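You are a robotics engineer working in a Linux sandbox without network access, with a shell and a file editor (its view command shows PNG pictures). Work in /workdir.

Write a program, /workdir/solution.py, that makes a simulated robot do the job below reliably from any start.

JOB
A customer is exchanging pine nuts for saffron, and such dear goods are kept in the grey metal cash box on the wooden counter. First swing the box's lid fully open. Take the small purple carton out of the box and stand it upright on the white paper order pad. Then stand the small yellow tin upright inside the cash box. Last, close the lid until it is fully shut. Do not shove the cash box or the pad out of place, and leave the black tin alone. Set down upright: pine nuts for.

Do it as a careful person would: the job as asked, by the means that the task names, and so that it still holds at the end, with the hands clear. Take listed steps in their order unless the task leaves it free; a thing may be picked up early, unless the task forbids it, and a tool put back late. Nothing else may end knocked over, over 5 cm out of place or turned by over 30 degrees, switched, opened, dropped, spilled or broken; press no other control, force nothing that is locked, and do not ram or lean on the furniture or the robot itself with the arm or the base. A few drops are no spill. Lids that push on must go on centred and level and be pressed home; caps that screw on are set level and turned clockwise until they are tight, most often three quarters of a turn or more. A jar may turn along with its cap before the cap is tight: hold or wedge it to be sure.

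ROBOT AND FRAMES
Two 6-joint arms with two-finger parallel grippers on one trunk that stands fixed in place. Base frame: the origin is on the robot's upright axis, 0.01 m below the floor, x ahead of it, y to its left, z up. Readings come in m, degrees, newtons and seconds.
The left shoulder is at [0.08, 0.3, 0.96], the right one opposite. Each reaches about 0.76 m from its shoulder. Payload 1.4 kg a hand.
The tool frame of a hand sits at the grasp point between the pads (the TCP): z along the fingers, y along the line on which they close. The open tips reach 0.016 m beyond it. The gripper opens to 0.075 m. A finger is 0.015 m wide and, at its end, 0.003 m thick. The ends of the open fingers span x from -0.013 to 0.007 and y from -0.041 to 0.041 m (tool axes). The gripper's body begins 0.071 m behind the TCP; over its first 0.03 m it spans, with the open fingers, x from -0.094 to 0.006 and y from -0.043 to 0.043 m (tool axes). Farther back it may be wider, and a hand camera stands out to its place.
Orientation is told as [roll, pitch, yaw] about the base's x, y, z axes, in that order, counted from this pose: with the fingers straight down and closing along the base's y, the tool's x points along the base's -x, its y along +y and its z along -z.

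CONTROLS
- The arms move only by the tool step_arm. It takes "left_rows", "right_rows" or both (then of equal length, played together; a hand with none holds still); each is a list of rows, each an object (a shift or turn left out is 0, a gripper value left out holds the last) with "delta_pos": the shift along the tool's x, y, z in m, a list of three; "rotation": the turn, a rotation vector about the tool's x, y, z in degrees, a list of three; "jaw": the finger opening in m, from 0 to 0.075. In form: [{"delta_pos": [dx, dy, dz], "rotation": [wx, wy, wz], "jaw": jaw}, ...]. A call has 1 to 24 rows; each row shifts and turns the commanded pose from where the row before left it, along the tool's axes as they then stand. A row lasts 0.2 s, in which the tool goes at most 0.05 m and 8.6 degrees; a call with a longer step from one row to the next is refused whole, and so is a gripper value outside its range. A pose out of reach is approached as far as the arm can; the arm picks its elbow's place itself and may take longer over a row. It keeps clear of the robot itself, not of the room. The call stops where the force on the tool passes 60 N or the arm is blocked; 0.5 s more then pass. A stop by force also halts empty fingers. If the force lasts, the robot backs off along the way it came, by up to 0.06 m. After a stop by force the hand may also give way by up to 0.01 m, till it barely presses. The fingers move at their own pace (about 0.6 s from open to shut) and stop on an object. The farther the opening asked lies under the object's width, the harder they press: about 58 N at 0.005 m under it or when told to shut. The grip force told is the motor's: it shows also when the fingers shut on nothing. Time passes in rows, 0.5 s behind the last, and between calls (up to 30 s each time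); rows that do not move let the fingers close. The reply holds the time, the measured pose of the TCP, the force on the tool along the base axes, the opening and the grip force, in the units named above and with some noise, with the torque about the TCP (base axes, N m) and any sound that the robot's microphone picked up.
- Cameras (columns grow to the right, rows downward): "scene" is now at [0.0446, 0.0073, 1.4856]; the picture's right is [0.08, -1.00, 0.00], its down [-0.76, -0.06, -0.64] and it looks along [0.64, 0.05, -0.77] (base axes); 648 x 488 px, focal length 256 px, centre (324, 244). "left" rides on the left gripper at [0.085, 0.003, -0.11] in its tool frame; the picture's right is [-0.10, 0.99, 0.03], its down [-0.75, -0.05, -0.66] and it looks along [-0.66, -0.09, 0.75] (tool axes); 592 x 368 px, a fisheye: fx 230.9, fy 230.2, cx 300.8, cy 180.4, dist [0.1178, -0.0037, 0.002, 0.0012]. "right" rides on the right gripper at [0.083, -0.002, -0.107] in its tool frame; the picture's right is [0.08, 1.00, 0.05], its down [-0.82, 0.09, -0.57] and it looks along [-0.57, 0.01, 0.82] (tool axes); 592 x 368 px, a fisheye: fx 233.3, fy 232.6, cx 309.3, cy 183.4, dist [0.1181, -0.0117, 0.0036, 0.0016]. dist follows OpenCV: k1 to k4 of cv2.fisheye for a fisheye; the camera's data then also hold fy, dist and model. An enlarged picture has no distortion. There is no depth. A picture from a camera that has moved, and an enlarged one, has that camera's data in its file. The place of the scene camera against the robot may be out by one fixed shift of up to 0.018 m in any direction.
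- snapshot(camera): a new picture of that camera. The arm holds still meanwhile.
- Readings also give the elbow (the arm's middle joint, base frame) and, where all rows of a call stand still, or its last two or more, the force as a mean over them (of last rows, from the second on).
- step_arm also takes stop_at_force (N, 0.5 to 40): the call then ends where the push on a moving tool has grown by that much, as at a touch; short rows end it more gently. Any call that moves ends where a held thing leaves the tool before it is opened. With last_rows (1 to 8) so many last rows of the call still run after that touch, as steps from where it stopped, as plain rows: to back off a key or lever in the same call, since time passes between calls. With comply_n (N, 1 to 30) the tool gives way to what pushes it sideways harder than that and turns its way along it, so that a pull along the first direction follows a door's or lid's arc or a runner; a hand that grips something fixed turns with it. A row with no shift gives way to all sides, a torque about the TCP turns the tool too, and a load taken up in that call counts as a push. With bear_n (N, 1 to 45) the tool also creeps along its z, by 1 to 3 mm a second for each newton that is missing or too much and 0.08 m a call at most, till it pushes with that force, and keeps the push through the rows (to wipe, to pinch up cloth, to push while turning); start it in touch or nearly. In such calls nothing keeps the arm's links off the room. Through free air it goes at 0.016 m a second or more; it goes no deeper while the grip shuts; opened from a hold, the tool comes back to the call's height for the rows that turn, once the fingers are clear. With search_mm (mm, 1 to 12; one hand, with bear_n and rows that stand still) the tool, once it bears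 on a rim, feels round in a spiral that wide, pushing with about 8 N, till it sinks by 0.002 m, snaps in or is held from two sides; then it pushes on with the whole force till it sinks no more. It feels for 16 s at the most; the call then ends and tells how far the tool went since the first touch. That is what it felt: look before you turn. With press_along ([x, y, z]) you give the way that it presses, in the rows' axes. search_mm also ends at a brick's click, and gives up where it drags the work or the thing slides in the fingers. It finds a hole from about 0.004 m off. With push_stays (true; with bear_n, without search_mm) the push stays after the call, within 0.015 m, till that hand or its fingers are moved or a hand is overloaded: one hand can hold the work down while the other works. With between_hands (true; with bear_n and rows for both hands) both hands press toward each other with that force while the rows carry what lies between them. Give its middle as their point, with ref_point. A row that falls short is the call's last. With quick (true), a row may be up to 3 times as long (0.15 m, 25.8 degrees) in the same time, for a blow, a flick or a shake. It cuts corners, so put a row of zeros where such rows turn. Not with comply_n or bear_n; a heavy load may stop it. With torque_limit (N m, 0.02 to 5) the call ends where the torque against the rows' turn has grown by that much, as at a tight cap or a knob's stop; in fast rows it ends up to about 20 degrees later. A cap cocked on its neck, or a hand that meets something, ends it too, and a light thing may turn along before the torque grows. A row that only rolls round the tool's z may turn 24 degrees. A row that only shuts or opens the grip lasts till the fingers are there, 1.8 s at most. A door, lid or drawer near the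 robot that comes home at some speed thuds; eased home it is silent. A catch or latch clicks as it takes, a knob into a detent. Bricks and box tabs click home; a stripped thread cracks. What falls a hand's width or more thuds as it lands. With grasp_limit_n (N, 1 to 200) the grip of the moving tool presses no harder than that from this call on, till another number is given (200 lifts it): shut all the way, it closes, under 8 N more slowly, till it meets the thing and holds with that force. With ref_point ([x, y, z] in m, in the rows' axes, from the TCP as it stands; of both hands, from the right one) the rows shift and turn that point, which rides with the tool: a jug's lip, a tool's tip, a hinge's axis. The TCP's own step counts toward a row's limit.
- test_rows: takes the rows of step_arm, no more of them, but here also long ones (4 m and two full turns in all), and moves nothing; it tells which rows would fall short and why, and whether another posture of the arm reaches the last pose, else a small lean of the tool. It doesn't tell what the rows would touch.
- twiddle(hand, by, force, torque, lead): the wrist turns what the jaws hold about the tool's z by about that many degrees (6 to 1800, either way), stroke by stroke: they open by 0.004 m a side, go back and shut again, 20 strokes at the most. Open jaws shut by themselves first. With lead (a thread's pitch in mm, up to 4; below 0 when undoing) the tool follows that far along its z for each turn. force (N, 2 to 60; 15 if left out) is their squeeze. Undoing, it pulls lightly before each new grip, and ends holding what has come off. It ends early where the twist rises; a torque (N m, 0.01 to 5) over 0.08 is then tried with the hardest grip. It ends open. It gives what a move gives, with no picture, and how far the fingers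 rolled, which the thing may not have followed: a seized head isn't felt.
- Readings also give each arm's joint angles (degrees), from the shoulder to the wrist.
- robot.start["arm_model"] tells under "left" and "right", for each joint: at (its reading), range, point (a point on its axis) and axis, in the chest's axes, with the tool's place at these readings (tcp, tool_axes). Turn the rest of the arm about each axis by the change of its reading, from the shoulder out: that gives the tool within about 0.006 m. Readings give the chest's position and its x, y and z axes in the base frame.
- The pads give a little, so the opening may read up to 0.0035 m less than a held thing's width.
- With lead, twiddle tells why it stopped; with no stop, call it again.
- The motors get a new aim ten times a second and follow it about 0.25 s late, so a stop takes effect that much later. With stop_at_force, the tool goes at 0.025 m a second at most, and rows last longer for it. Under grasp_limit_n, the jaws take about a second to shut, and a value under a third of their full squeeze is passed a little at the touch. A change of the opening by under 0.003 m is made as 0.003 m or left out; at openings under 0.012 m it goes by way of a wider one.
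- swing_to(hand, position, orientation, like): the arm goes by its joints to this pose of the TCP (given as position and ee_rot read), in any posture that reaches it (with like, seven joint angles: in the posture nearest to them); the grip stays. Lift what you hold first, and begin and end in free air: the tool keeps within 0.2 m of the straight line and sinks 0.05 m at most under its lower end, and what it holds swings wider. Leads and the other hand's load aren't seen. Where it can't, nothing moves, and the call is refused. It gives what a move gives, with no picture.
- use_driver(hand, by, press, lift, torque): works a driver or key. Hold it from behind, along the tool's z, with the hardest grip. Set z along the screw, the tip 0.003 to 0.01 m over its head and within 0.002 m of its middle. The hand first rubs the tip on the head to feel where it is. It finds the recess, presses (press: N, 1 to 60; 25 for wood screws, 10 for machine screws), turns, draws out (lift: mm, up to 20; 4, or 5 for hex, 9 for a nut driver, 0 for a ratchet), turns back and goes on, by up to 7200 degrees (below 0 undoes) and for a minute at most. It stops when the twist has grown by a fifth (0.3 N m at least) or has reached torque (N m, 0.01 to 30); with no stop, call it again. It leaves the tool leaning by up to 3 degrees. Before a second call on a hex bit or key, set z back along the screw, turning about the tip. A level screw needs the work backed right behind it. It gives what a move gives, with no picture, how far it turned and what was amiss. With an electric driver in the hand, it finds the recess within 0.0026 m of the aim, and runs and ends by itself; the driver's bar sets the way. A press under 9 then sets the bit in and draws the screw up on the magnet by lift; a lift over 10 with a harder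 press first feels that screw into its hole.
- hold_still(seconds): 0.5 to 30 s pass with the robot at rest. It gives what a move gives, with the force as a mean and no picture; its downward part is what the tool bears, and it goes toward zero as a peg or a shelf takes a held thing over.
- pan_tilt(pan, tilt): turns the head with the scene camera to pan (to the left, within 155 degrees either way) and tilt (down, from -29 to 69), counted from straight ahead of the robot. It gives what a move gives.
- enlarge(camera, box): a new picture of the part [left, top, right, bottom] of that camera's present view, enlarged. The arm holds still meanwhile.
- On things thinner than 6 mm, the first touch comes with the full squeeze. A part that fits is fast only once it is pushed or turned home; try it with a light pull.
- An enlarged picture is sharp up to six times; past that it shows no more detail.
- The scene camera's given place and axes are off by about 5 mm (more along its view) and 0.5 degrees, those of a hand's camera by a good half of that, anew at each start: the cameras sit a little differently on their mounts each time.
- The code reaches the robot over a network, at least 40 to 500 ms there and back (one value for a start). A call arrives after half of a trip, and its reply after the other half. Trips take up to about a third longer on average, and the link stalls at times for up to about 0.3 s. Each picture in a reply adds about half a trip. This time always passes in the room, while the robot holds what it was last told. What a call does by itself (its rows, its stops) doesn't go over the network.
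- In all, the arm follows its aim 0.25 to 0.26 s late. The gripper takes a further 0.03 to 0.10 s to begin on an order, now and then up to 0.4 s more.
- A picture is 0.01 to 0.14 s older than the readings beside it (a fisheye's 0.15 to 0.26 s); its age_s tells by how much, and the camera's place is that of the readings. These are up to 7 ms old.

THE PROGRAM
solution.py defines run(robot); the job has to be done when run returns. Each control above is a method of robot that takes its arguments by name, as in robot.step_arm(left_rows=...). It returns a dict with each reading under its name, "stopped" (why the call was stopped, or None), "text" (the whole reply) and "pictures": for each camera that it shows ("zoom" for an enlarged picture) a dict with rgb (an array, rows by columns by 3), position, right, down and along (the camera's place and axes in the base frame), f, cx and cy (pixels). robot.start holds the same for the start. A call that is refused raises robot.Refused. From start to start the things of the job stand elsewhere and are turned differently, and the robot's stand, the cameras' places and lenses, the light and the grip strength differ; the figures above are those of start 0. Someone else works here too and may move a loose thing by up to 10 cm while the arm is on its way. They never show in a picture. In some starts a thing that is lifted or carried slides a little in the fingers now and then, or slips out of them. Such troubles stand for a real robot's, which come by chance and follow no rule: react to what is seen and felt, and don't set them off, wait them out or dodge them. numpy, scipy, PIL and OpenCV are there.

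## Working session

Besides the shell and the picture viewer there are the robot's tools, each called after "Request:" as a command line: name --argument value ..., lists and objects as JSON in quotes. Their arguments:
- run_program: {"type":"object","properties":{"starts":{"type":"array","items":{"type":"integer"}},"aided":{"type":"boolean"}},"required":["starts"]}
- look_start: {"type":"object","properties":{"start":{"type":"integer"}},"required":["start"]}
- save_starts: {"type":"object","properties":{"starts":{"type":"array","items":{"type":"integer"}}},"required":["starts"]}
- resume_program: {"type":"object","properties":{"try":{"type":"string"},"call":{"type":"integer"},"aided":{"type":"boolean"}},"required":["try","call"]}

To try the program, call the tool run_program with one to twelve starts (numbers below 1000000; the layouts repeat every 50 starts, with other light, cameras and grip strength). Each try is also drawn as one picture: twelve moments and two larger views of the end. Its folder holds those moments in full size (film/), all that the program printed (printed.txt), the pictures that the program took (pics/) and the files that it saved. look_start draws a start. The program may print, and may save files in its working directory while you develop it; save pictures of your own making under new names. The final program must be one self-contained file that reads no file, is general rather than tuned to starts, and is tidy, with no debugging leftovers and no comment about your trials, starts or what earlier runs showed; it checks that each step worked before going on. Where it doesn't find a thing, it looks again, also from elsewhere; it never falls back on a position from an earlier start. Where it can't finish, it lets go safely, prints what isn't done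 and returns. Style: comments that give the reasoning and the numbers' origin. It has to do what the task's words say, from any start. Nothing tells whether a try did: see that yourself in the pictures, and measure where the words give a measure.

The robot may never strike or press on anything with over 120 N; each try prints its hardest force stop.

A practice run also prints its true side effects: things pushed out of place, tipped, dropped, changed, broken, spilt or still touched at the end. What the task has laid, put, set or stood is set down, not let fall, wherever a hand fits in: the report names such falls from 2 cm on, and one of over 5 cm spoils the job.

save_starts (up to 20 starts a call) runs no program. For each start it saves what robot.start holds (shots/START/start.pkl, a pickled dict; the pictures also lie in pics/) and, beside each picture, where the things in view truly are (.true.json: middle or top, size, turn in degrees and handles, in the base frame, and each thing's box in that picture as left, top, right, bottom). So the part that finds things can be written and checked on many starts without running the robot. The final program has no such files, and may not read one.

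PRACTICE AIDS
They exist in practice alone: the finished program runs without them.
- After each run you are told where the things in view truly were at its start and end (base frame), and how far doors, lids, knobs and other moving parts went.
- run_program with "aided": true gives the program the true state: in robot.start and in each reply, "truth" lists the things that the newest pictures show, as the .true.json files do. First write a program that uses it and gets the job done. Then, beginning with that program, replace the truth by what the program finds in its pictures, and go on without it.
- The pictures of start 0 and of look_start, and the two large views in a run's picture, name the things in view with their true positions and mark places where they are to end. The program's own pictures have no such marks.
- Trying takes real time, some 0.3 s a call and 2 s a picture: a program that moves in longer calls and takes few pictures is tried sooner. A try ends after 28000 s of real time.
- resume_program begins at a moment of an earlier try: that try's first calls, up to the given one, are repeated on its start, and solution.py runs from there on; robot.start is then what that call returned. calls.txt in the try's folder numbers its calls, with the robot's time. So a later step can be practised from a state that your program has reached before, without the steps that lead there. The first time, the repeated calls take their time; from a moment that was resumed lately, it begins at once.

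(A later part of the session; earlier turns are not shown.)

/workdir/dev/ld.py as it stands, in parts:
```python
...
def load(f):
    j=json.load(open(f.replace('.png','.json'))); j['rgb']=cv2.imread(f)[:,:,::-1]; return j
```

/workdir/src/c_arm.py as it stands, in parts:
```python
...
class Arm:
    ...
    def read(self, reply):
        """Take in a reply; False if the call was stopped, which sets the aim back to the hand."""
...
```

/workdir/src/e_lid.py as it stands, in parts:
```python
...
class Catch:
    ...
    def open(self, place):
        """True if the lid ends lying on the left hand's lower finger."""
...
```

View /tmp/reg2.png

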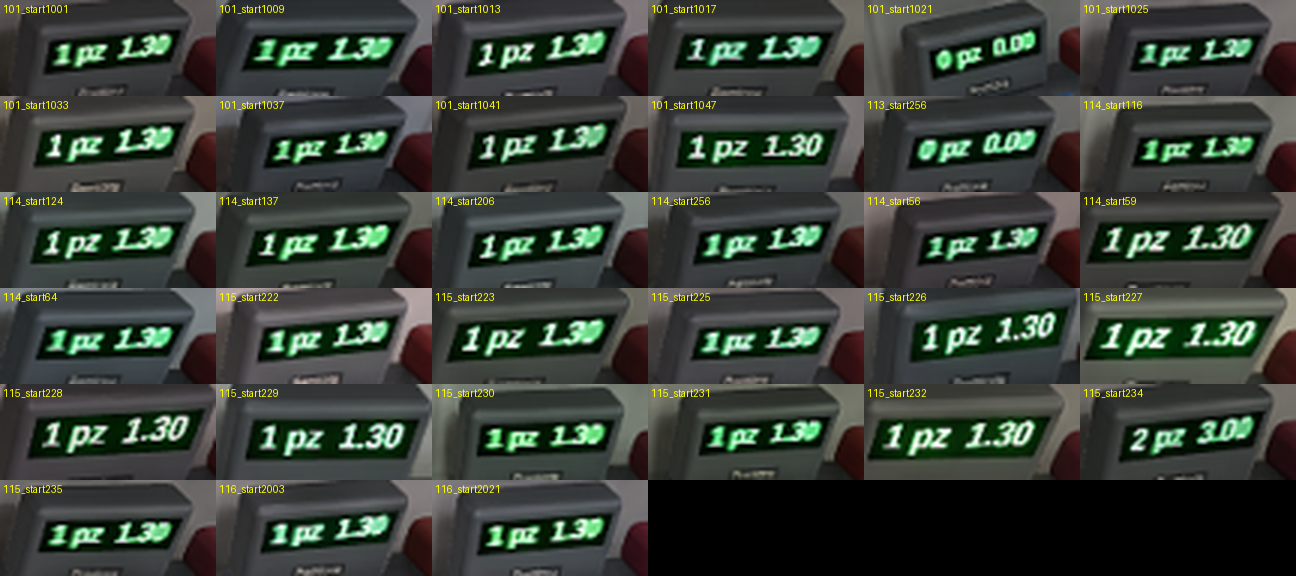

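Request:
run_program --starts '[2000,2005,2012,2016,2024,2028,2034,2039,2043,2048]'

```text
start 2000: the program ran to its end; ended at 455 s after 313 calls; force stops 0; side effects: none; picture: runs/117_start2000/film.png
truly, at the start (base frame, m): cash box lid middle [0.509, 0.063, 0.988], turned to -0.0 degrees (shut 0.0, open 105.0); saffron carton middle [0.491, 0.065, 0.944], turned 82.0 degrees; order pad middle [0.626, -0.152, 0.914], turned 174.0 degrees; pine nut tin middle [0.506, -0.137, 0.939], turned -167.0 degrees; pepper tin middle [0.435, -0.318, 0.939], turned 79.0 degrees; cash box middle [0.511, 0.063, 0.937], turned -98.0 degrees; cash register void key middle [0.656, -0.343, 1.078], slid to -0.0 (shut 0.0, open 0.004); cash register drawer release key middle [0.662, -0.395, 1.078], slid to -0.0 (shut 0.0, open 0.004); cash register drawer middle [0.683, -0.491, 0.944], slid to 0.0 (shut 0.0, open 0.24); cash register bag key middle [0.706, -0.337, 1.078], slid to -0.0 (shut 0.0, open 0.004)
truly, at the end (base frame, m): cash box lid middle [0.512, 0.059, 0.988], turned to -0.0 degrees (shut 0.0, open 105.0); saffron carton middle [0.618, -0.153, 0.948], turned 122.0 degrees; order pad middle [0.626, -0.152, 0.914], turned 174.0 degrees; pine nut tin middle [0.513, 0.063, 0.943], turned -179.0 degrees; pepper tin middle [0.435, -0.318, 0.939], turned 79.0 degrees; cash register drawer release key middle [0.662, -0.395, 1.078], slid to -0.0 (shut 0.0, open 0.004); cash register void key middle [0.656, -0.343, 1.078], slid to -0.0 (shut 0.0, open 0.004); cash register total key middle [0.675, -0.498, 1.078], slid to -0.0 (shut 0.0, open 0.004); cash register juice key middle [0.712, -0.388, 1.078], slid to -0.0 (shut 0.0, open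 0.004); cash register bag key middle [0.706, -0.337, 1.078], slid to -0.0 (shut 0.0, open 0.004); cash register chestnuts key middle [0.718, -0.44, 1.078], slid to -0.0 (shut 0.0, open 0.004); cash register drawer middle [0.683, -0.491, 0.944], slid to 0.0 (shut 0.0, open 0.24)
truly, parts that move: cash box lid turns from 0 (shut) to 105 (open) degrees: -0 at the start, -0 to 105 on the way, -0 at the end; cash register void key slides from 0 (shut) to 4 (open) mm: -0 at the start, -0 to -0 on the way, -0 at the end; cash register drawer release key slides from 0 (shut) to 4 (open) mm: -0 at the start, -0 to -0 on the way, -0 at the end; cash register drawer slides from 0 (shut) to 240 (open) mm: 0 at the start, 0 to 0 on the way, 0 at the end; cash register bag key slides from 0 (shut) to 4 (open) mm: -0 at the start, -0 to -0 on the way, -0 at the end; cash register juice key slides from 0 (shut) to 4 (open) mm: -0 at the start, -0 to -0 on the way, -0 at the end; cash register total key slides from 0 (shut) to 4 (open) mm: -0 at the start, -0 to -0 on the way, -0 at the end; cash register chestnuts key slides from 0 (shut) to 4 (open) mm: -0 at the start, -0 to -0 on the way, -0 at the end
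Done.

start 2005: the program ran to its end; ended at 538 s after 371 calls; force stops 0; side effects: none; picture: runs/117_start2005/film.png
truly, at the start (base frame, m): cash box lid middle [0.453, 0.084, 0.968], turned to -0.0 degrees (shut 0.0, open 105.0); saffron carton middle [0.435, 0.08, 0.926], turned 104.0 degrees; order pad middle [0.583, -0.133, 0.895], turned 142.0 degrees; pine nut tin middle [0.368, -0.167, 0.922], turned 52.0 degrees; pepper tin middle [0.363, -0.312, 0.922], turned 44.0 degrees; cash box middle [0.455, 0.085, 0.918], turned -76.0 degrees; cash register total key middle [0.644, -0.451, 1.06], slid to -0.0 (shut 0.0, open 0.004); cash register drawer release key middle [0.632, -0.348, 1.06], slid to -0.0 (shut 0.0, open 0.004); cash register void key middle [0.626, -0.296, 1.06], slid to -0.0 (shut 0.0, open 0.004); cash register drawer middle [0.652, -0.444, 0.926], slid to 0.0 (shut 0.0, open 0.24)
truly, at the end (base frame, m): cash box lid middle [0.456, 0.076, 0.968], turned to -0.0 degrees (shut 0.0, open 105.0); saffron carton middle [0.574, -0.128, 0.93], turned 30.0 degrees; order pad middle [0.583, -0.133, 0.895], turned 142.0 degrees; pepper tin middle [0.363, -0.312, 0.922], turned 44.0 degrees; cash register drawer release key middle [0.632, -0.348, 1.06], slid to -0.0 (shut 0.0, open 0.004); cash register total key middle [0.644, -0.451, 1.06], slid to -0.0 (shut 0.0, open 0.004); cash register void key middle [0.626, -0.296, 1.06], slid to -0.0 (shut 0.0, open 0.004); cash register chestnuts key middle [0.688, -0.394, 1.06], slid to -0.0 (shut 0.0, open 0.004); cash register juice key middle [0.682, -0.342, 1.06], slid to -0.0 (shut 0.0, open 0.004); cash register parsley key middle [0.694, -0.446, 1.06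], slid to -0.0 (shut 0.0, open 0.004); cash register drawer middle [0.652, -0.444, 0.926], slid to 0.0 (shut 0.0, open 0.24); cash register bag key middle [0.676, -0.291, 1.06], slid to -0.0 (shut 0.0, open 0.004); cash box middle [0.459, 0.076, 0.918], turned -78.0 degrees
truly, parts that move: cash box lid turns from 0 (shut) to 105 (open) degrees: -0 at the start, -0 to 105 on the way, -0 at the end; cash register total key slides from 0 (shut) to 4 (open) mm: -0 at the start, -0 to -0 on the way, -0 at the end; cash register drawer release key slides from 0 (shut) to 4 (open) mm: -0 at the start, -0 to -0 on the way, -0 at the end; cash register void key slides from 0 (shut) to 4 (open) mm: -0 at the start, -0 to -0 on the way, -0 at the end; cash register drawer slides from 0 (shut) to 240 (open) mm: 0 at the start, 0 to 0 on the way, 0 at the end; cash register chestnuts key slides from 0 (shut) to 4 (open) mm: -0 at the start, -0 to -0 on the way, -0 at the end; cash register juice key slides from 0 (shut) to 4 (open) mm: -0 at the start, -0 to -0 on the way, -0 at the end; cash register parsley key slides from 0 (shut) to 4 (open) mm: -0 at the start, -0 to -0 on the way, -0 at the end
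Done.

start 2012: the program ran to its end; ended at 420 s after 325 calls; force stops 0; side effects: none; picture: runs/117_start2012/film.png
truly, at the start (base frame, m): cash box lid middle [0.562, -0.016, 0.975], turned to -0.0 degrees (shut 0.0, open 105.0); saffron carton middle [0.545, -0.014, 0.936], turned 82.0 degrees; order pad middle [0.547, -0.308, 0.906], turned 96.0 degrees; pine nut tin middle [0.412, -0.235, 0.931], turned 105.0 degrees; pepper tin middle [0.395, -0.377, 0.931], turned 99.0 degrees; cash register drawer release key middle [0.6, -0.515, 1.07], slid to -0.0 (shut 0.0, open 0.004); cash register void key middle [0.605, -0.463, 1.07], slid to -0.0 (shut 0.0, open 0.004); cash register total key middle [0.589, -0.618, 1.07], slid to -0.0 (shut 0.0, open 0.004); cash register drawer middle [0.598, -0.613, 0.936], slid to 0.0 (shut 0.0, open 0.24); cash register juice key middle [0.65, -0.52, 1.07], slid to -0.0 (shut 0.0, open 0.004); cash register bag key middle [0.655, -0.468, 1.07], slid to -0.0 (shut 0.0, open 0.004); cash register chestnuts key middle [0.644, -0.572, 1.07], slid to -0.0 (shut 0.0, open 0.004); cash box middle [0.564, -0.017, 0.927], turned -98.0 degrees; cash register parsley key middle [0.639, -0.624, 1.07], slid to -0.0 (shut 0.0, open 0.004)
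truly, at the end (base frame, m): cash box lid middle [0.561, -0.017, 0.975], turned to -0.0 degrees (shut 0.0, open 105.0); saffron carton middle [0.553, -0.305, 0.94], turned 90.0 degrees; order pad middle [0.547, -0.308, 0.906], turned 96.0 degrees; pepper tin middle [0.395, -0.377, 0.931], turned 99.0 degrees; cash register void key middle [0.605, -0.463, 1.07], slid to -0.0 (shut 0.0, open 0.004); cash register drawer release key middle [0.6, -0.515, 1.07], slid to -0.0 (shut 0.0, open 0.004); cash register total key middle [0.589, -0.618, 1.07], slid to -0.0 (shut 0.0, open 0.004); cash register bag key middle [0.655, -0.468, 1.07], slid to -0.0 (shut 0.0, open 0.004); cash register juice key middle [0.65, -0.52, 1.07], slid to -0.0 (shut 0.0, open 0.004); cash register chestnuts key middle [0.644, -0.572, 1.07], slid to -0.0 (shut 0.0, open 0.004); cash register drawer middle [0.598, -0.613, 0.936], slid to 0.0 (shut 0.0, open 0.24); cash register parsley key middle [0.639, -0.624, 1.07], slid to -0.0 (shut 0.0, open 0.004); cash register granita key middle [0.705, -0.474, 1.07], slid to -0.0 (shut 0.0, open 0.004); cash register wine key middle [0.699, -0.525, 1.07], slid to -0.0 (shut 0.0, open 0.004); cash register oil key middle [0.694, -0.577, 1.07], slid to -0.0 (shut 0.0, open 0.004)
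truly, parts that move: cash box lid turns from 0 (shut) to 105 (open) degrees: -0 at the start, -0 to 105 on the way, -0 at the end; cash register drawer release key slides from 0 (shut) to 4 (open) mm: -0 at the start, -0 to -0 on the way, -0 at the end; cash register void key slides from 0 (shut) to 4 (open) mm: -0 at the start, -0 to -0 on the way, -0 at the end; cash register total key slides from 0 (shut) to 4 (open) mm: -0 at the start, -0 to -0 on the way, -0 at the end; cash register drawer slides from 0 (shut) to 240 (open) mm: 0 at the start, 0 to 0 on the way, 0 at the end; cash register juice key slides from 0 (shut) to 4 (open) mm: -0 at the start, -0 to -0 on the way, -0 at the end; cash register bag key slides from 0 (shut) to 4 (open) mm: -0 at the start, -0 to -0 on the way, -0 at the end; cash register chestnuts key slides from 0 (shut) to 4 (open) mm: -0 at the start, -0 to -0 on the way, -0 at the end
Done.

start 2016: the program ran to its end; ended at 412 s after 353 calls; force stops 0; side effects: none; picture: runs/117_start2016/film.png
truly, at the start (base frame, m): cash box lid middle [0.548, -0.015, 0.98], turned to -0.0 degrees (shut 0.0, open 105.0); saffron carton middle [0.53, -0.013, 0.938], turned 83.0 degrees; order pad middle [0.636, -0.28, 0.909], turned -109.0 degrees; pine nut tin middle [0.487, -0.195, 0.933], turned -74.0 degrees; pepper tin middle [0.411, -0.385, 0.933], turned 100.0 degrees; cash box middle [0.55, -0.016, 0.931], turned -97.0 degrees; cash register void key middle [0.658, -0.41, 1.073], slid to -0.0 (shut 0.0, open 0.004); cash register drawer release key middle [0.655, -0.462, 1.073], slid to -0.0 (shut 0.0, open 0.004); cash register drawer middle [0.658, -0.56, 0.939], slid to 0.0 (shut 0.0, open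 0.24)
truly, at the end (base frame, m): cash box lid middle [0.554, -0.019, 0.98], turned to -0.0 degrees (shut 0.0, open 105.0); saffron carton middle [0.64, -0.293, 0.942], turned 89.0 degrees; order pad middle [0.64, -0.279, 0.909], turned -109.0 degrees; pine nut tin middle [0.558, 0.0, 0.937], turned -48.0 degrees; pepper tin middle [0.411, -0.385, 0.933], turned 100.0 degrees; cash register drawer release key middle [0.655, -0.462, 1.073], slid to -0.0 (shut 0.0, open 0.004); cash register void key middle [0.658, -0.41, 1.073], slid to -0.0 (shut 0.0, open 0.004); cash register total key middle [0.649, -0.566, 1.073], slid to -0.0 (shut 0.0, open 0.004); cash register juice key middle [0.705, -0.465, 1.073], slid to -0.0 (shut 0.0, open 0.004); cash register chestnuts key middle [0.702, -0.517, 1.073], slid to -0.0 (shut 0.0, open 0.004); cash register bag key middle [0.708, -0.413, 1.073], slid to -0.0 (shut 0.0, open 0.004); cash register drawer middle [0.658, -0.56, 0.939], slid to 0.0 (shut 0.0, open 0.24)
truly, parts that move: cash box lid turns from 0 (shut) to 105 (open) degrees: -0 at the start, -0 to 105 on the way, -0 at the end; cash register void key slides from 0 (shut) to 4 (open) mm: -0 at the start, -0 to -0 on the way, -0 at the end; cash register drawer release key slides from 0 (shut) to 4 (open) mm: -0 at the start, -0 to -0 on the way, -0 at the end; cash register drawer slides from 0 (shut) to 240 (open) mm: 0 at the start, 0 to 0 on the way, 0 at the end; cash register bag key slides from 0 (shut) to 4 (open) mm: -0 at the start, -0 to -0 on the way, -0 at the end; cash register total key slides from 0 (shut) to 4 (open) mm: -0 at the start, -0 to -0 on the way, -0 at the end; cash register juice key slides from 0 (shut) to 4 (open) mm: -0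 at the start, -0 to -0 on the way, -0 at the end; cash register chestnuts key slides from 0 (shut) to 4 (open) mm: -0 at the start, -0 to -0 on the way, -0 at the end
Done.

start 2024: the program ran to its end; ended at 510 s after 314 calls; force stops 0; side effects: none; picture: runs/117_start2024/film.png
truly, at the start (base frame, m): cash box lid middle [0.534, 0.072, 0.972], turned to -0.0 degrees (shut 0.0, open 105.0); saffron carton middle [0.518, 0.072, 0.936], turned 88.0 degrees; order pad middle [0.601, -0.264, 0.905], turned -19.0 degrees; pine nut tin middle [0.498, -0.098, 0.931], turned 112.0 degrees; pepper tin middle [0.394, -0.291, 0.931], turned 144.0 degrees; cash box middle [0.536, 0.072, 0.926], turned -92.0 degrees; cash register drawer middle [0.63, -0.538, 0.935], slid to 0.0 (shut 0.0, open 0.24); cash register void key middle [0.623, -0.388, 1.07], slid to -0.0 (shut 0.0, open 0.004); cash register drawer release key middle [0.622, -0.44, 1.07], slid to -0.0 (shut 0.0, open 0.004); cash register total key middle [0.622, -0.544, 1.07], slid to -0.0 (shut 0.0, open 0.004); cash register bag key middle [0.673, -0.388, 1.07], slid to -0.0 (shut 0.0, open 0.004); cash register juice key middle [0.672, -0.44, 1.07], slid to -0.0 (shut 0.0, open 0.004); cash register chestnuts key middle [0.672, -0.492, 1.07], slid to -0.0 (shut 0.0, open 0.004)
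truly, at the end (base frame, m): cash box lid middle [0.537, 0.062, 0.972], turned to -0.0 degrees (shut 0.0, open 105.0); saffron carton middle [0.598, -0.266, 0.94], turned -12.0 degrees; order pad middle [0.601, -0.264, 0.905], turned -19.0 degrees; pine nut tin middle [0.528, 0.067, 0.934], turned 54.0 degrees; pepper tin middle [0.394, -0.291, 0.931], turned 144.0 degrees; cash register drawer release key middle [0.622, -0.44, 1.07], slid to -0.0 (shut 0.0, open 0.004); cash register void key middle [0.623, -0.388, 1.07], slid to -0.0 (shut 0.0, open 0.004); cash register total key middle [0.622, -0.544, 1.07], slid to -0.0 (shut 0.0, open 0.004); cash register juice key middle [0.672, -0.44, 1.07], slid to -0.0 (shut 0.0, open 0.004); cash register bag key middle [0.673, -0.388, 1.07], slid to -0.0 (shut 0.0, open 0.004); cash register chestnuts key middle [0.672, -0.492, 1.07], slid to -0.0 (shut 0.0, open 0.004); cash register parsley key middle [0.672, -0.544, 1.07], slid to -0.0 (shut 0.0, open 0.004); cash register drawer middle [0.63, -0.538, 0.935], slid to 0.0 (shut 0.0, open 0.24)
truly, parts that move: cash box lid turns from 0 (shut) to 105 (open) degrees: -0 at the start, -0 to 105 on the way, -0 at the end; cash register drawer slides from 0 (shut) to 240 (open) mm: 0 at the start, 0 to 0 on the way, 0 at the end; cash register void key slides from 0 (shut) to 4 (open) mm: -0 at the start, -0 to -0 on the way, -0 at the end; cash register drawer release key slides from 0 (shut) to 4 (open) mm: -0 at the start, -0 to -0 on the way, -0 at the end; cash register total key slides from 0 (shut) to 4 (open) mm: -0 at the start, -0 to -0 on the way, -0 at the end; cash register bag key slides from 0 (shut) to 4 (open) mm: -0 at the start, -0 to -0 on the way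, -0 at the end; cash register juice key slides from 0 (shut) to 4 (open) mm: -0 at the start, -0 to -0 on the way, -0 at the end; cash register chestnuts key slides from 0 (shut) to 4 (open) mm: -0 at the start, -0 to -0 on the way, -0 at the end
Done.

start 2028: the program ran to its end; ended at 479 s after 369 calls; force stops 0; side effects: none; picture: runs/117_start2028/film.png
truly, at the start (base frame, m): cash box lid middle [0.557, 0.035, 0.976], turned to -0.0 degrees (shut 0.0, open 105.0); saffron carton middle [0.539, 0.033, 0.933], turned 96.0 degrees; order pad middle [0.576, -0.222, 0.904], turned 34.0 degrees; pine nut tin middle [0.429, -0.102, 0.931], turned 152.0 degrees; pepper tin middle [0.403, -0.337, 0.931], turned 131.0 degrees; cash box middle [0.559, 0.035, 0.927], turned -84.0 degrees; cash register void key middle [0.634, -0.398, 1.069], slid to -0.0 (shut 0.0, open 0.004); cash register drawer release key middle [0.633, -0.45, 1.069], slid to -0.0 (shut 0.0, open 0.004)
truly, at the end (base frame, m): cash box lid middle [0.553, 0.037, 0.976], turned to -0.0 degrees (shut 0.0, open 105.0); saffron carton middle [0.578, -0.22, 0.937], turned 104.0 degrees; order pad middle [0.576, -0.222, 0.904], turned 34.0 degrees; pine nut tin middle [0.551, 0.038, 0.935], turned 153.0 degrees; pepper tin middle [0.403, -0.337, 0.931], turned 131.0 degrees; cash register drawer release key middle [0.633, -0.45, 1.069], slid to -0.0 (shut 0.0, open 0.004); cash register void key middle [0.634, -0.398, 1.069], slid to -0.0 (shut 0.0, open 0.004); cash register total key middle [0.629, -0.554, 1.069], slid to -0.0 (shut 0.0, open 0.004); cash register juice key middle [0.683, -0.451, 1.069], slid to -0.0 (shut 0.0, open 0.004); cash register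 bag key middle [0.684, -0.4, 1.069], slid to -0.0 (shut 0.0, open 0.004); cash register chestnuts key middle [0.681, -0.503, 1.069], slid to -0.0 (shut 0.0, open 0.004); cash register drawer middle [0.638, -0.548, 0.935], slid to 0.0 (shut 0.0, open 0.24); cash register parsley key middle [0.679, -0.555, 1.069], slid to -0.0 (shut 0.0, open 0.004)
truly, parts that move: cash box lid turns from 0 (shut) to 105 (open) degrees: -0 at the start, -0 to 105 on the way, -0 at the end; cash register void key slides from 0 (shut) to 4 (open) mm: -0 at the start, -0 to -0 on the way, -0 at the end; cash register drawer release key slides from 0 (shut) to 4 (open) mm: -0 at the start, -0 to -0 on the way, -0 at the end; cash register bag key slides from 0 (shut) to 4 (open) mm: -0 at the start, -0 to -0 on the way, -0 at the end; cash register total key slides from 0 (shut) to 4 (open) mm: -0 at the start, -0 to -0 on the way, -0 at the end; cash register juice key slides from 0 (shut) to 4 (open) mm: -0 at the start, -0 to -0 on the way, -0 at the end; cash register chestnuts key slides from 0 (shut) to 4 (open) mm: -0 at the start, -0 to -0 on the way, -0 at the end; cash register drawer slides from 0 (shut) to 240 (open) mm: 0 at the start, 0 to 0 on the way, 0 at the end
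Done.

start 2034: the program ran to its end; ended at 421 s after 293 calls; force stops 0; side effects: none; picture: runs/117_start2034/film.png
truly, at the start (base frame, m): cash box lid middle [0.534, -0.002, 0.98], turned to -0.0 degrees (shut 0.0, open 105.0); saffron carton middle [0.516, -0.004, 0.934], turned 98.0 degrees; order pad middle [0.634, -0.204, 0.904], turned -11.0 degrees; pine nut tin middle [0.489, -0.273, 0.931], turned -114.0 degrees; pepper tin middle [0.416, -0.392, 0.931], turned 123.0 degrees; cash box middle [0.536, -0.001, 0.928], turned -82.0 degrees; cash register void key middle [0.687, -0.376, 1.068], slid to -0.0 (shut 0.0, open 0.004); cash register drawer release key middle [0.691, -0.428, 1.068], slid to -0.0 (shut 0.0, open 0.004)
truly, at the end (base frame, m): cash box lid middle [0.532, -0.004, 0.98], turned to -0.0 degrees (shut 0.0, open 105.0); saffron carton middle [0.633, -0.204, 0.938], turned 91.0 degrees; order pad middle [0.634, -0.204, 0.904], turned -11.0 degrees; pine nut tin middle [0.54, -0.005, 0.935], turned -81.0 degrees; pepper tin middle [0.416, -0.392, 0.931], turned 123.0 degrees; cash register void key middle [0.687, -0.376, 1.068], slid to -0.0 (shut 0.0, open 0.004); cash register drawer release key middle [0.691, -0.428, 1.068], slid to -0.0 (shut 0.0, open 0.004); cash register total key middle [0.7, -0.531, 1.068], slid to -0.0 (shut 0.0, open 0.004)
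truly, parts that move: cash box lid turns from 0 (shut) to 105 (open) degrees: -0 at the start, -0 to 105 on the way, -0 at the end; cash register void key slides from 0 (shut) to 4 (open) mm: -0 at the start, -0 to -0 on the way, -0 at the end; cash register drawer release key slides from 0 (shut) to 4 (open) mm: -0 at the start, -0 to -0 on the way, -0 at the end; cash register total key slides from 0 (shut) to 4 (open) mm: -0 at the start, -0 to -0 on the way, -0 at the end; cash register bag key slides from 0 (shut) to 4 (open) mm: -0 at the start, -0 to -0 on the way, -0 at the end; cash register juice key slides from 0 (shut) to 4 (open) mm: -0 at the start, -0 to -0 on the way, -0 at the end; cash register granita key slides from 0 (shut) to 4 (open) mm: -0 at the start, -0 to -0 on the way, -0 at the end; cash register wine key slides from 0 (shut) to 4 (open) mm: -0 at the start, -0 to -0 on the way, -0 at the end
Done.

start 2039: the program ran to its end; ended at 474 s after 299 calls; force stops 0; side effects: none; picture: runs/117_start2039/film.png
truly, at the start (base frame, m): cash box lid middle [0.531, 0.014, 0.973], turned to -0.0 degrees (shut 0.0, open 105.0); saffron carton middle [0.514, 0.012, 0.934], turned 97.0 degrees; order pad middle [0.619, -0.273, 0.904], turned 1.0 degrees; pine nut tin middle [0.41, -0.168, 0.929], turned -73.0 degrees; pepper tin middle [0.395, -0.368, 0.929], turned 114.0 degrees; cash box middle [0.534, 0.014, 0.925], turned -83.0 degrees; cash register drawer release key middle [0.642, -0.441, 1.068], slid to -0.0 (shut 0.0, open 0.004); cash register void key middle [0.643, -0.389, 1.068], slid to -0.0 (shut 0.0, open 0.004); cash register total key middle [0.639, -0.545, 1.068], slid to -0.0 (shut 0.0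, open 0.004); cash register drawer middle [0.648, -0.539, 0.934], slid to 0.0 (shut 0.0, open 0.24)
truly, at the end (base frame, m): cash box lid middle [0.534, 0.013, 0.973], turned to -0.0 degrees (shut 0.0, open 105.0); saffron carton middle [0.633, -0.281, 0.938], turned -26.0 degrees; order pad middle [0.619, -0.273, 0.904], turned 1.0 degrees; pine nut tin middle [0.54, 0.01, 0.932], turned -62.0 degrees; pepper tin middle [0.395, -0.368, 0.929], turned 114.0 degrees; cash register drawer release key middle [0.642, -0.441, 1.068], slid to -0.0 (shut 0.0, open 0.004); cash register void key middle [0.643, -0.389, 1.068], slid to -0.0 (shut 0.0, open 0.004); cash register total key middle [0.639, -0.545, 1.068], slid to -0.0 (shut 0.0, open 0.004); cash register juice key middle [0.692, -0.442, 1.068], slid to -0.0 (shut 0.0, open 0.004); cash register bag key middle [0.693, -0.39, 1.068], slid to -0.0 (shut 0.0, open 0.004); cash register chestnuts key middle [0.691, -0.494, 1.068], slid to -0.0 (shut 0.0, open 0.004); cash register drawer middle [0.648, -0.539, 0.934], slid to 0.0 (shut 0.0, open 0.24); cash register parsley key middle [0.689, -0.546, 1.068], slid to -0.0 (shut 0.0, open 0.004)
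truly, parts that move: cash box lid turns from 0 (shut) to 105 (open) degrees: -0 at the start, -0 to 105 on the way, -0 at the end; cash register drawer release key slides from 0 (shut) to 4 (open) mm: -0 at the start, -0 to -0 on the way, -0 at the end; cash register void key slides from 0 (shut) to 4 (open) mm: -0 at the start, -0 to -0 on the way, -0 at the end; cash register total key slides from 0 (shut) to 4 (open) mm: -0 at the start, -0 to -0 on the way, -0 at the end; cash register drawer slides from 0 (shut) to 240 (open) mm: 0 at the start, 0 to 0 on the way, 0 at the end; cash register juice key slides from 0 (shut) to 4 (open) mm: -0 at the start, -0 to -0 on the way, -0 at the end; cash register bag key slides from 0 (shut) to 4 (open) mm: -0 at the start, -0 to -0 on the way, -0 at the end; cash register chestnuts key slides from 0 (shut) to 4 (open) mm: -0 at the start, -0 to -0 on the way, -0 at the end
Done.

start 2043: the program ran to its end; ended at 388 s after 313 calls; force stops 0; side effects: none; picture: runs/117_start2043/film.png
truly, at the start (base frame, m): cash box lid middle [0.613, -0.045, 0.965], turned to -0.0 degrees (shut 0.0, open 105.0); saffron carton middle [0.596, -0.047, 0.926], turned 96.0 degrees; order pad middle [0.648, -0.286, 0.896], turned -84.0 degrees; pine nut tin middle [0.559, -0.246, 0.922], turned -139.0 degrees; pepper tin middle [0.46, -0.422, 0.922], turned 79.0 degrees; cash box middle [0.615, -0.045, 0.917], turned -84.0 degrees; cash register void key middle [0.649, -0.43, 1.06], slid to -0.0 (shut 0.0, open 0.004); cash register drawer release key middle [0.648, -0.482, 1.06], slid to -0.0 (shut 0.0, open 0.004); cash register drawer middle [0.653, -0.58, 0.926], slid to 0.0 (shut 0.0, open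 0.24); cash register bag key middle [0.699, -0.431, 1.06], slid to -0.0 (shut 0.0, open 0.004)
truly, at the end (base frame, m): cash box lid middle [0.606, -0.042, 0.965], turned to -0.0 degrees (shut 0.0, open 105.0); saffron carton middle [0.645, -0.27, 0.93], turned 89.0 degrees; order pad middle [0.649, -0.286, 0.896], turned -84.0 degrees; pine nut tin middle [0.608, -0.048, 0.926], turned -126.0 degrees; pepper tin middle [0.46, -0.422, 0.922], turned 79.0 degrees; cash register void key middle [0.649, -0.43, 1.06], slid to -0.0 (shut 0.0, open 0.004); cash register drawer release key middle [0.648, -0.482, 1.06], slid to -0.0 (shut 0.0, open 0.004); cash register total key middle [0.644, -0.585, 1.06], slid to -0.0 (shut 0.0, open 0.004); cash register bag key middle [0.699, -0.431, 1.06], slid to -0.0 (shut 0.0, open 0.004); cash register juice key middle [0.698, -0.483, 1.06], slid to -0.0 (shut 0.0, open 0.004); cash register chestnuts key middle [0.696, -0.535, 1.06], slid to -0.0 (shut 0.0, open 0.004); cash register drawer middle [0.653, -0.58, 0.926], slid to 0.0 (shut 0.0, open 0.24); cash register parsley key middle [0.694, -0.587, 1.06], slid to -0.0 (shut 0.0, open 0.004)
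truly, parts that move: cash box lid turns from 0 (shut) to 105 (open) degrees: -0 at the start, -0 to 105 on the way, -0 at the end; cash register void key slides from 0 (shut) to 4 (open) mm: -0 at the start, -0 to -0 on the way, -0 at the end; cash register drawer release key slides from 0 (shut) to 4 (open) mm: -0 at the start, -0 to -0 on the way, -0 at the end; cash register drawer slides from 0 (shut) to 240 (open) mm: 0 at the start, 0 to 0 on the way, 0 at the end; cash register bag key slides from 0 (shut) to 4 (open) mm: -0 at the start, -0 to -0 on the way, -0 at the end; cash register total key slides from 0 (shut) to 4 (open) mm: -0 at the start, -0 to -0 on the way, -0 at the end; cash register juice key slides from 0 (shut) to 4 (open) mm: -0 at the start, -0 to -0 on the way, -0 at the end; cash register chestnuts key slides from 0 (shut) to 4 (open) mm: -0 at the start, -0 to -0 on the way, -0 at the end
Done.

start 2048: the program ran to its end; ended at 494 s after 339 calls; force stops 0; side effects: none; picture: runs/117_start2048/film.png
truly, at the start (base frame, m): cash box lid middle [0.522, 0.03, 0.967], turned to -0.0 degrees (shut 0.0, open 105.0); order pad middle [0.584, -0.255, 0.898], turned 5.0 degrees; pine nut tin middle [0.367, -0.216, 0.923], turned -85.0 degrees; pepper tin middle [0.393, -0.357, 0.923], turned 76.0 degrees; cash register void key middle [0.608, -0.454, 1.062], slid to -0.0 (shut 0.0, open 0.004); cash box middle [0.524, 0.03, 0.919], turned -91.0 degrees; cash register drawer release key middle [0.607, -0.506, 1.062], slid to -0.0 (shut 0.0, open 0.004); cash register total key middle [0.604, -0.61, 1.062], slid to -0.0 (shut 0.0, open 0.004); cash register drawer middle [0.613, -0.604, 0.928], slid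 to 0.0 (shut 0.0, open 0.24); cash register bag key middle [0.658, -0.456, 1.062], slid to -0.0 (shut 0.0, open 0.004); cash register juice key middle [0.657, -0.508, 1.062], slid to -0.0 (shut 0.0, open 0.004); cash register chestnuts key middle [0.655, -0.56, 1.062], slid to -0.0 (shut 0.0, open 0.004); cash register parsley key middle [0.654, -0.611, 1.062], slid to -0.0 (shut 0.0, open 0.004)
truly, at the end (base frame, m): cash box lid middle [0.525, 0.021, 0.967], turned to -0.0 degrees (shut 0.0, open 105.0); saffron carton middle [0.589, -0.254, 0.931], turned 104.0 degrees; order pad middle [0.587, -0.255, 0.898], turned 5.0 degrees; pepper tin middle [0.393, -0.357, 0.923], turned 76.0 degrees; cash register void key middle [0.608, -0.454, 1.062], slid to -0.0 (shut 0.0, open 0.004); cash register drawer release key middle [0.607, -0.506, 1.062], slid to -0.0 (shut 0.0, open 0.004); cash register total key middle [0.604, -0.61, 1.062], slid to -0.0 (shut 0.0, open 0.004); cash register bag key middle [0.658, -0.456, 1.062], slid to -0.0 (shut 0.0, open 0.004); cash register juice key middle [0.657, -0.508, 1.062], slid to -0.0 (shut 0.0, open 0.004); cash register chestnuts key middle [0.655, -0.56, 1.062], slid to -0.0 (shut 0.0, open 0.004); cash register parsley key middle [0.654, -0.611, 1.062], slid to -0.0 (shut 0.0, open 0.004); cash register drawer middle [0.613, -0.604, 0.928], slid to 0.0 (shut 0.0, open 0.24); cash register granita key middle [0.708, -0.457, 1.062], slid to -0.0 (shut 0.0, open 0.004); cash register wine key middle [0.707, -0.509, 1.062], slid to -0.0 (shut 0.0, open 0.004); cash register oil key middle [0.705, -0.561, 1.062], slid to -0.0 (shut 0.0, open 0.004)
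truly, parts that move: cash box lid turns from 0 (shut) to 105 (open) degrees: -0 at the start, -0 to 105 on the way, -0 at the end; cash register void key slides from 0 (shut) to 4 (open) mm: -0 at the start, -0 to -0 on the way, -0 at the end; cash register drawer release key slides from 0 (shut) to 4 (open) mm: -0 at the start, -0 to -0 on the way, -0 at the end; cash register total key slides from 0 (shut) to 4 (open) mm: -0 at the start, -0 to -0 on the way, -0 at the end; cash register drawer slides from 0 (shut) to 240 (open) mm: 0 at the start, 0 to 0 on the way, 0 at the end; cash register bag key slides from 0 (shut) to 4 (open) mm: -0 at the start, -0 to -0 on the way, -0 at the end; cash register juice key slides from 0 (shut) to 4 (open) mm: -0 at the start, -0 to -0 on the way, -0 at the end; cash register chestnuts key slides from 0 (shut) to 4 (open) mm: -0 at the start, -0 to -0 on the way, -0 at the end
Done.
```

```bash
cd /workdir && python - <<'E'
from PIL import Image, ImageDraw
import glob, json, numpy as np
ends={'116_start2003':((.510,.117),(.593,-.163),.93),'116_start2021':((.598,.094),(.663,-.135),.93),
'117_start2000':((.512,.059),(.618,-.153),.945),'117_start2005':((.456,.076),(.574,-.128),.93),
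'117_start2012':((.561,-.017),(.553,-.305),.94),'117_start2016':((.554,-.019),(.64,-.293),.94),
'117_start2024':((.537,.062),(.598,-.266),.94),'117_start2028':((.553,.037),(.578,-.22),.935),
'117_start2034':((.532,-.004),(.633,-.204),.935),'117_start2039':((.534,.013),(.633,-.281),.935),
'117_start2043':((.606,-.042),(.645,-.27),.93),'117_start2048':((.525,.021),(.589,-.254),.93)}
d='runs/117_start2005/pics/'
fs=sorted(glob.glob(d+'*.json'))
print([f.split('/')[-1][:-5] for f in fs[-22:]])
print(open(fs[-1]).read()[:600])
json.dump(ends,open('/tmp/ends.json','w'))
E
```

```text
['279_right', '282_right', '305_scene', '306_zoom', '307_zoom', '310_right', '314_right', '318_scene', '319_zoom', '320_zoom', '323_right', '326_right', '351_right', '378_scene', '379_zoom', '381_scene', '382_zoom', '384_scene', '385_zoom', '407_scene', '409_scene', '410_zoom']
{"position": [0.044, -0.0127, 1.4858], "right": [-0.1392, -0.9903, 0.0], "down": [-0.7578, 0.1066, -0.6437], "along": [0.6374, -0.0896, -0.7653], "f": 1575.4, "cx": 246.0, "cy": 343.0, "age_s": 0.03}
```

```bash
cd /workdir && python - <<'E'
from PIL import Image, ImageDraw
import glob, json, numpy as np
ends=json.load(open('/tmp/ends.json'))
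def crop(f,p,half):
    c=json.load(open(f)); im=Image.open(f[:-5]+'.png').convert('RGB')
    v=np.array(p)-c['position']; z=v@c['along']
    u=c['cx']+c['f']*(v@c['right'])/z; w=c['cy']+c['f']*(v@c['down'])/z; h=c['f']*half/z
    if not(0.2*im.width<u<0.8*im.width and 0.15*im.height<w<0.9*im.height): return None
    return im.crop((int(u-h),int(w-h),int(u+h),int(w+h))).resize((210,210),Image.LANCZOS)
W=Image.new('RGB',(6*210,4*210))
for i,(d,(b,c,z)) in enumerate(ends.items()):
    zs=sorted(glob.glob(f'runs/{d}/pics/*_zoom.json'))
    num=lambda f:int(f.split('/')[-1][:3])
    last=num(zs[-1])
    before=[f for f in zs if num(f)<last-12]
    t=next((x for x in (crop(f,(*b,z),.06) for f in before[::-1]) if x),None)
    k=next((x for x in (crop(f,(*c,z),.06) for f in zs[::-1]) if x),None)
    for j,x in enumerate((t,k)):
        if x:
            ImageDraw.Draw(x).text((3,3),d[9:],fill=(255,255,0))
            W.paste(x,((i%3*2+j)*210,(i//3)*210))
W.save('/tmp/fin.png')
E
```

```text
(no output)
```

View /tmp/fin.png

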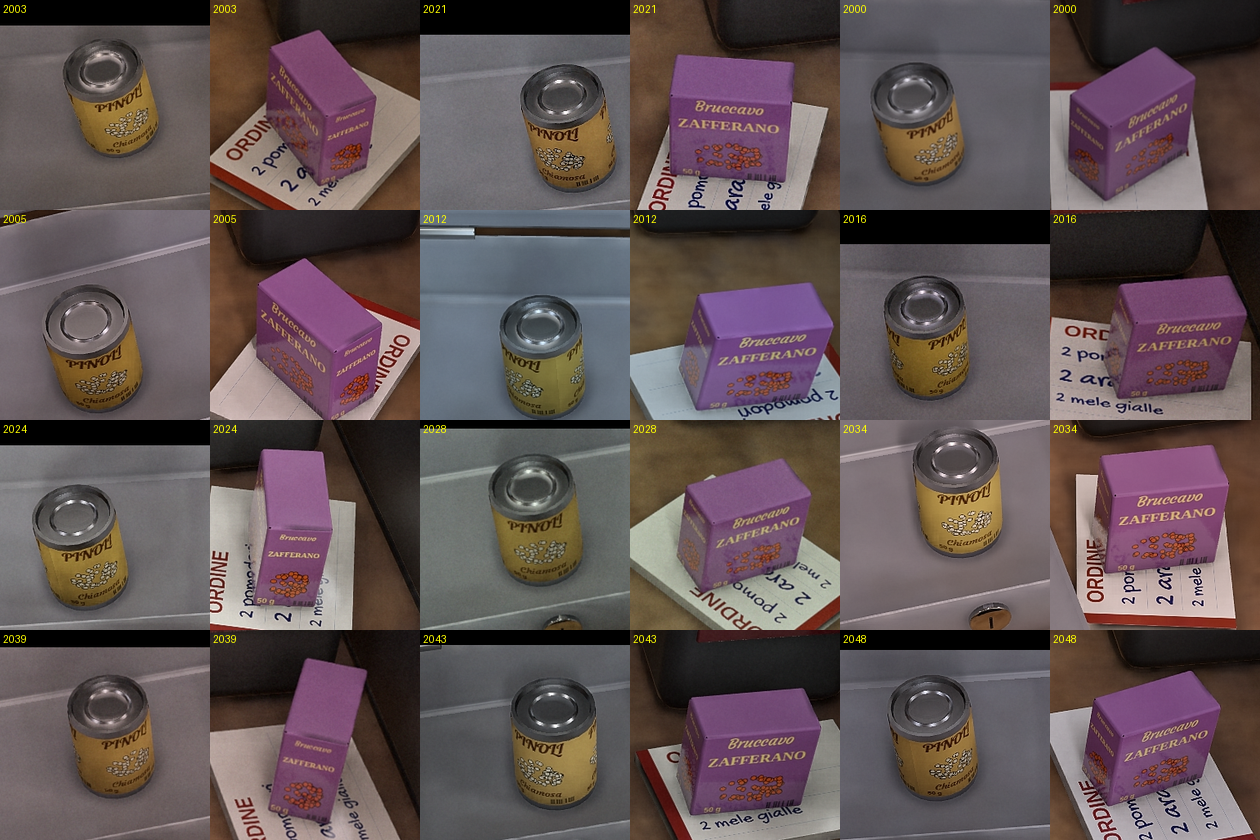

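```bash
cd /workdir && md5sum solution.py runs/117_start2048/solution.py && for d in runs/116_* runs/117_*; do echo "$d: $(ls $d/pics | grep png | grep -v zoom | sed 's/^[0-9]*_//; s/\.png//; s/scene/S/; s/right/r/; s/left/l/' | tr -d '\n')"; done; grep -n -i -E "\btrial|\bstarts?\b|earlier|debug|open\(|pickle|\.save|imwrite|print\(" solution.py
```

```text
ea925aeafb559a098109c8141c5d66e1  solution.py
ea925aeafb559a098109c8141c5d66e1  runs/117_start2048/solution.py
runs/116_start2003: lrSSSSSllrrSSSrrrrSSllllSSSSS
runs/116_start2021: lrSSSSSrrSrrrSllrrSSSrrrrSSrrrrSSSSS
runs/117_start2000: lrSSSSSllrrSSSrrrrSSrrrrSSSSS
runs/117_start2005: lrSSSSSllrrSSSrrrrSSrrSrrSrrrSSSSS
runs/117_start2012: lrSSSSSllrrSSSrrrrSSrrrrSSSSS
runs/117_start2016: lrSSSSSllrrrSSSrrrrSSrrrrSSSSS
runs/117_start2024: lrSSSSSllrrSSSrrrrSSrrrrSSSSS
runs/117_start2028: lrSSSSSrrrrSllrrSSSrrrrSSrrrrSSSSS
runs/117_start2034: lrSSSSSllrrSSSrrrrSSrrrrSSSSS
runs/117_start2039: lrSSSSSllrrSSSrrrrSSrrrrSSSSS
runs/117_start2043: lrSSSSSllrrSSSrrrrSSrrrrSSSSS
runs/117_start2048: lrSSSSSllrrSSSrrrrSSrrSrrrSSSSS
83:def densest(samples, start, width):
84:    """The densest spot of a cloud of samples near start (mean shift)."""
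85:    spot = np.array(start, float)
199:    A kind of thing gives its shape and its colour. The usual sizes only start
276:        start, freedom = np.array([*self.foot, self.heading, self.scale, self.lie[0]]), np.array(freedom)
282:            values = start + change * freedom
524:    # Lengths and joint ranges as robot.start["arm_model"] gives them. The elbow
543:        self.read(robot.start)
608:        for (start, start_axes), (position, axes) in zip([(self.aim, self.aim_axes), *poses], poses):
610:            count = int(max(np.linalg.norm(position - start) / step, np.linalg.norm(whole_turn) / degrees)) + 1
613:                rows.append({"delta_pos": ((position - start) @ now / count).tolist(),
687:        start, end = self.joints(self.aim, self.aim_axes), self.joints(position, axes)
689:        poses = [self.pose(joints) for joints in np.linspace(start, end, int(abs(end - start).max() / 6) + 2)[1:]]
767:    count = min(int(max(abs(end - start).max() for start, end in spans.values()) / degrees) + 1, 24)
769:        aims = [{arm: arm.pose(start + (end - start) * share + arm.outward * bow * np.sin(np.pi * share))
770:                 for arm, (start, end) in spans.items()} for share in np.arange(1, count + 1) / count]
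944:        arm, start = self.arm, self.arm.position
945:        arm.settle(start + place - self.seen.foot - 0.008 * self.ahead, 0.001, self.ahead[None])
947:        self.follow_box(self.seen.moved((arm.position - start) @ self.ahead * self.ahead))
1037:    def swing_up(self, start):
1044:        for angle, self.skew in np.linspace((start + 5, self.skew), (56, self.swing_skew), 10):
1198:    def open(self, place):
1285:        It counts joints near their limits, lack of spare reach, things near the hand, earlier
1340:        def trip(starts, ends):
1341:            return min(((starts[key].cost + ends[key].cost, starts[key], ends[key]) for key in starts if key in ends),
1359:        start = np.array([*arm.aim, heading, heading_of((-fingers[2], fingers @ level(heading)))])
1362:            corners = [start, *(shifted(stance, -pull * level(arm.bearing_of(stance[:3])))
1363:                                for stance, pull in zip((start, end), pulls)), end]
1595:            if catch.open(place):
1661:            print(f"Not done: {', '.join(name for name, _ in steps[number:])} ({trouble}).")
1663:    print("Done.")
```

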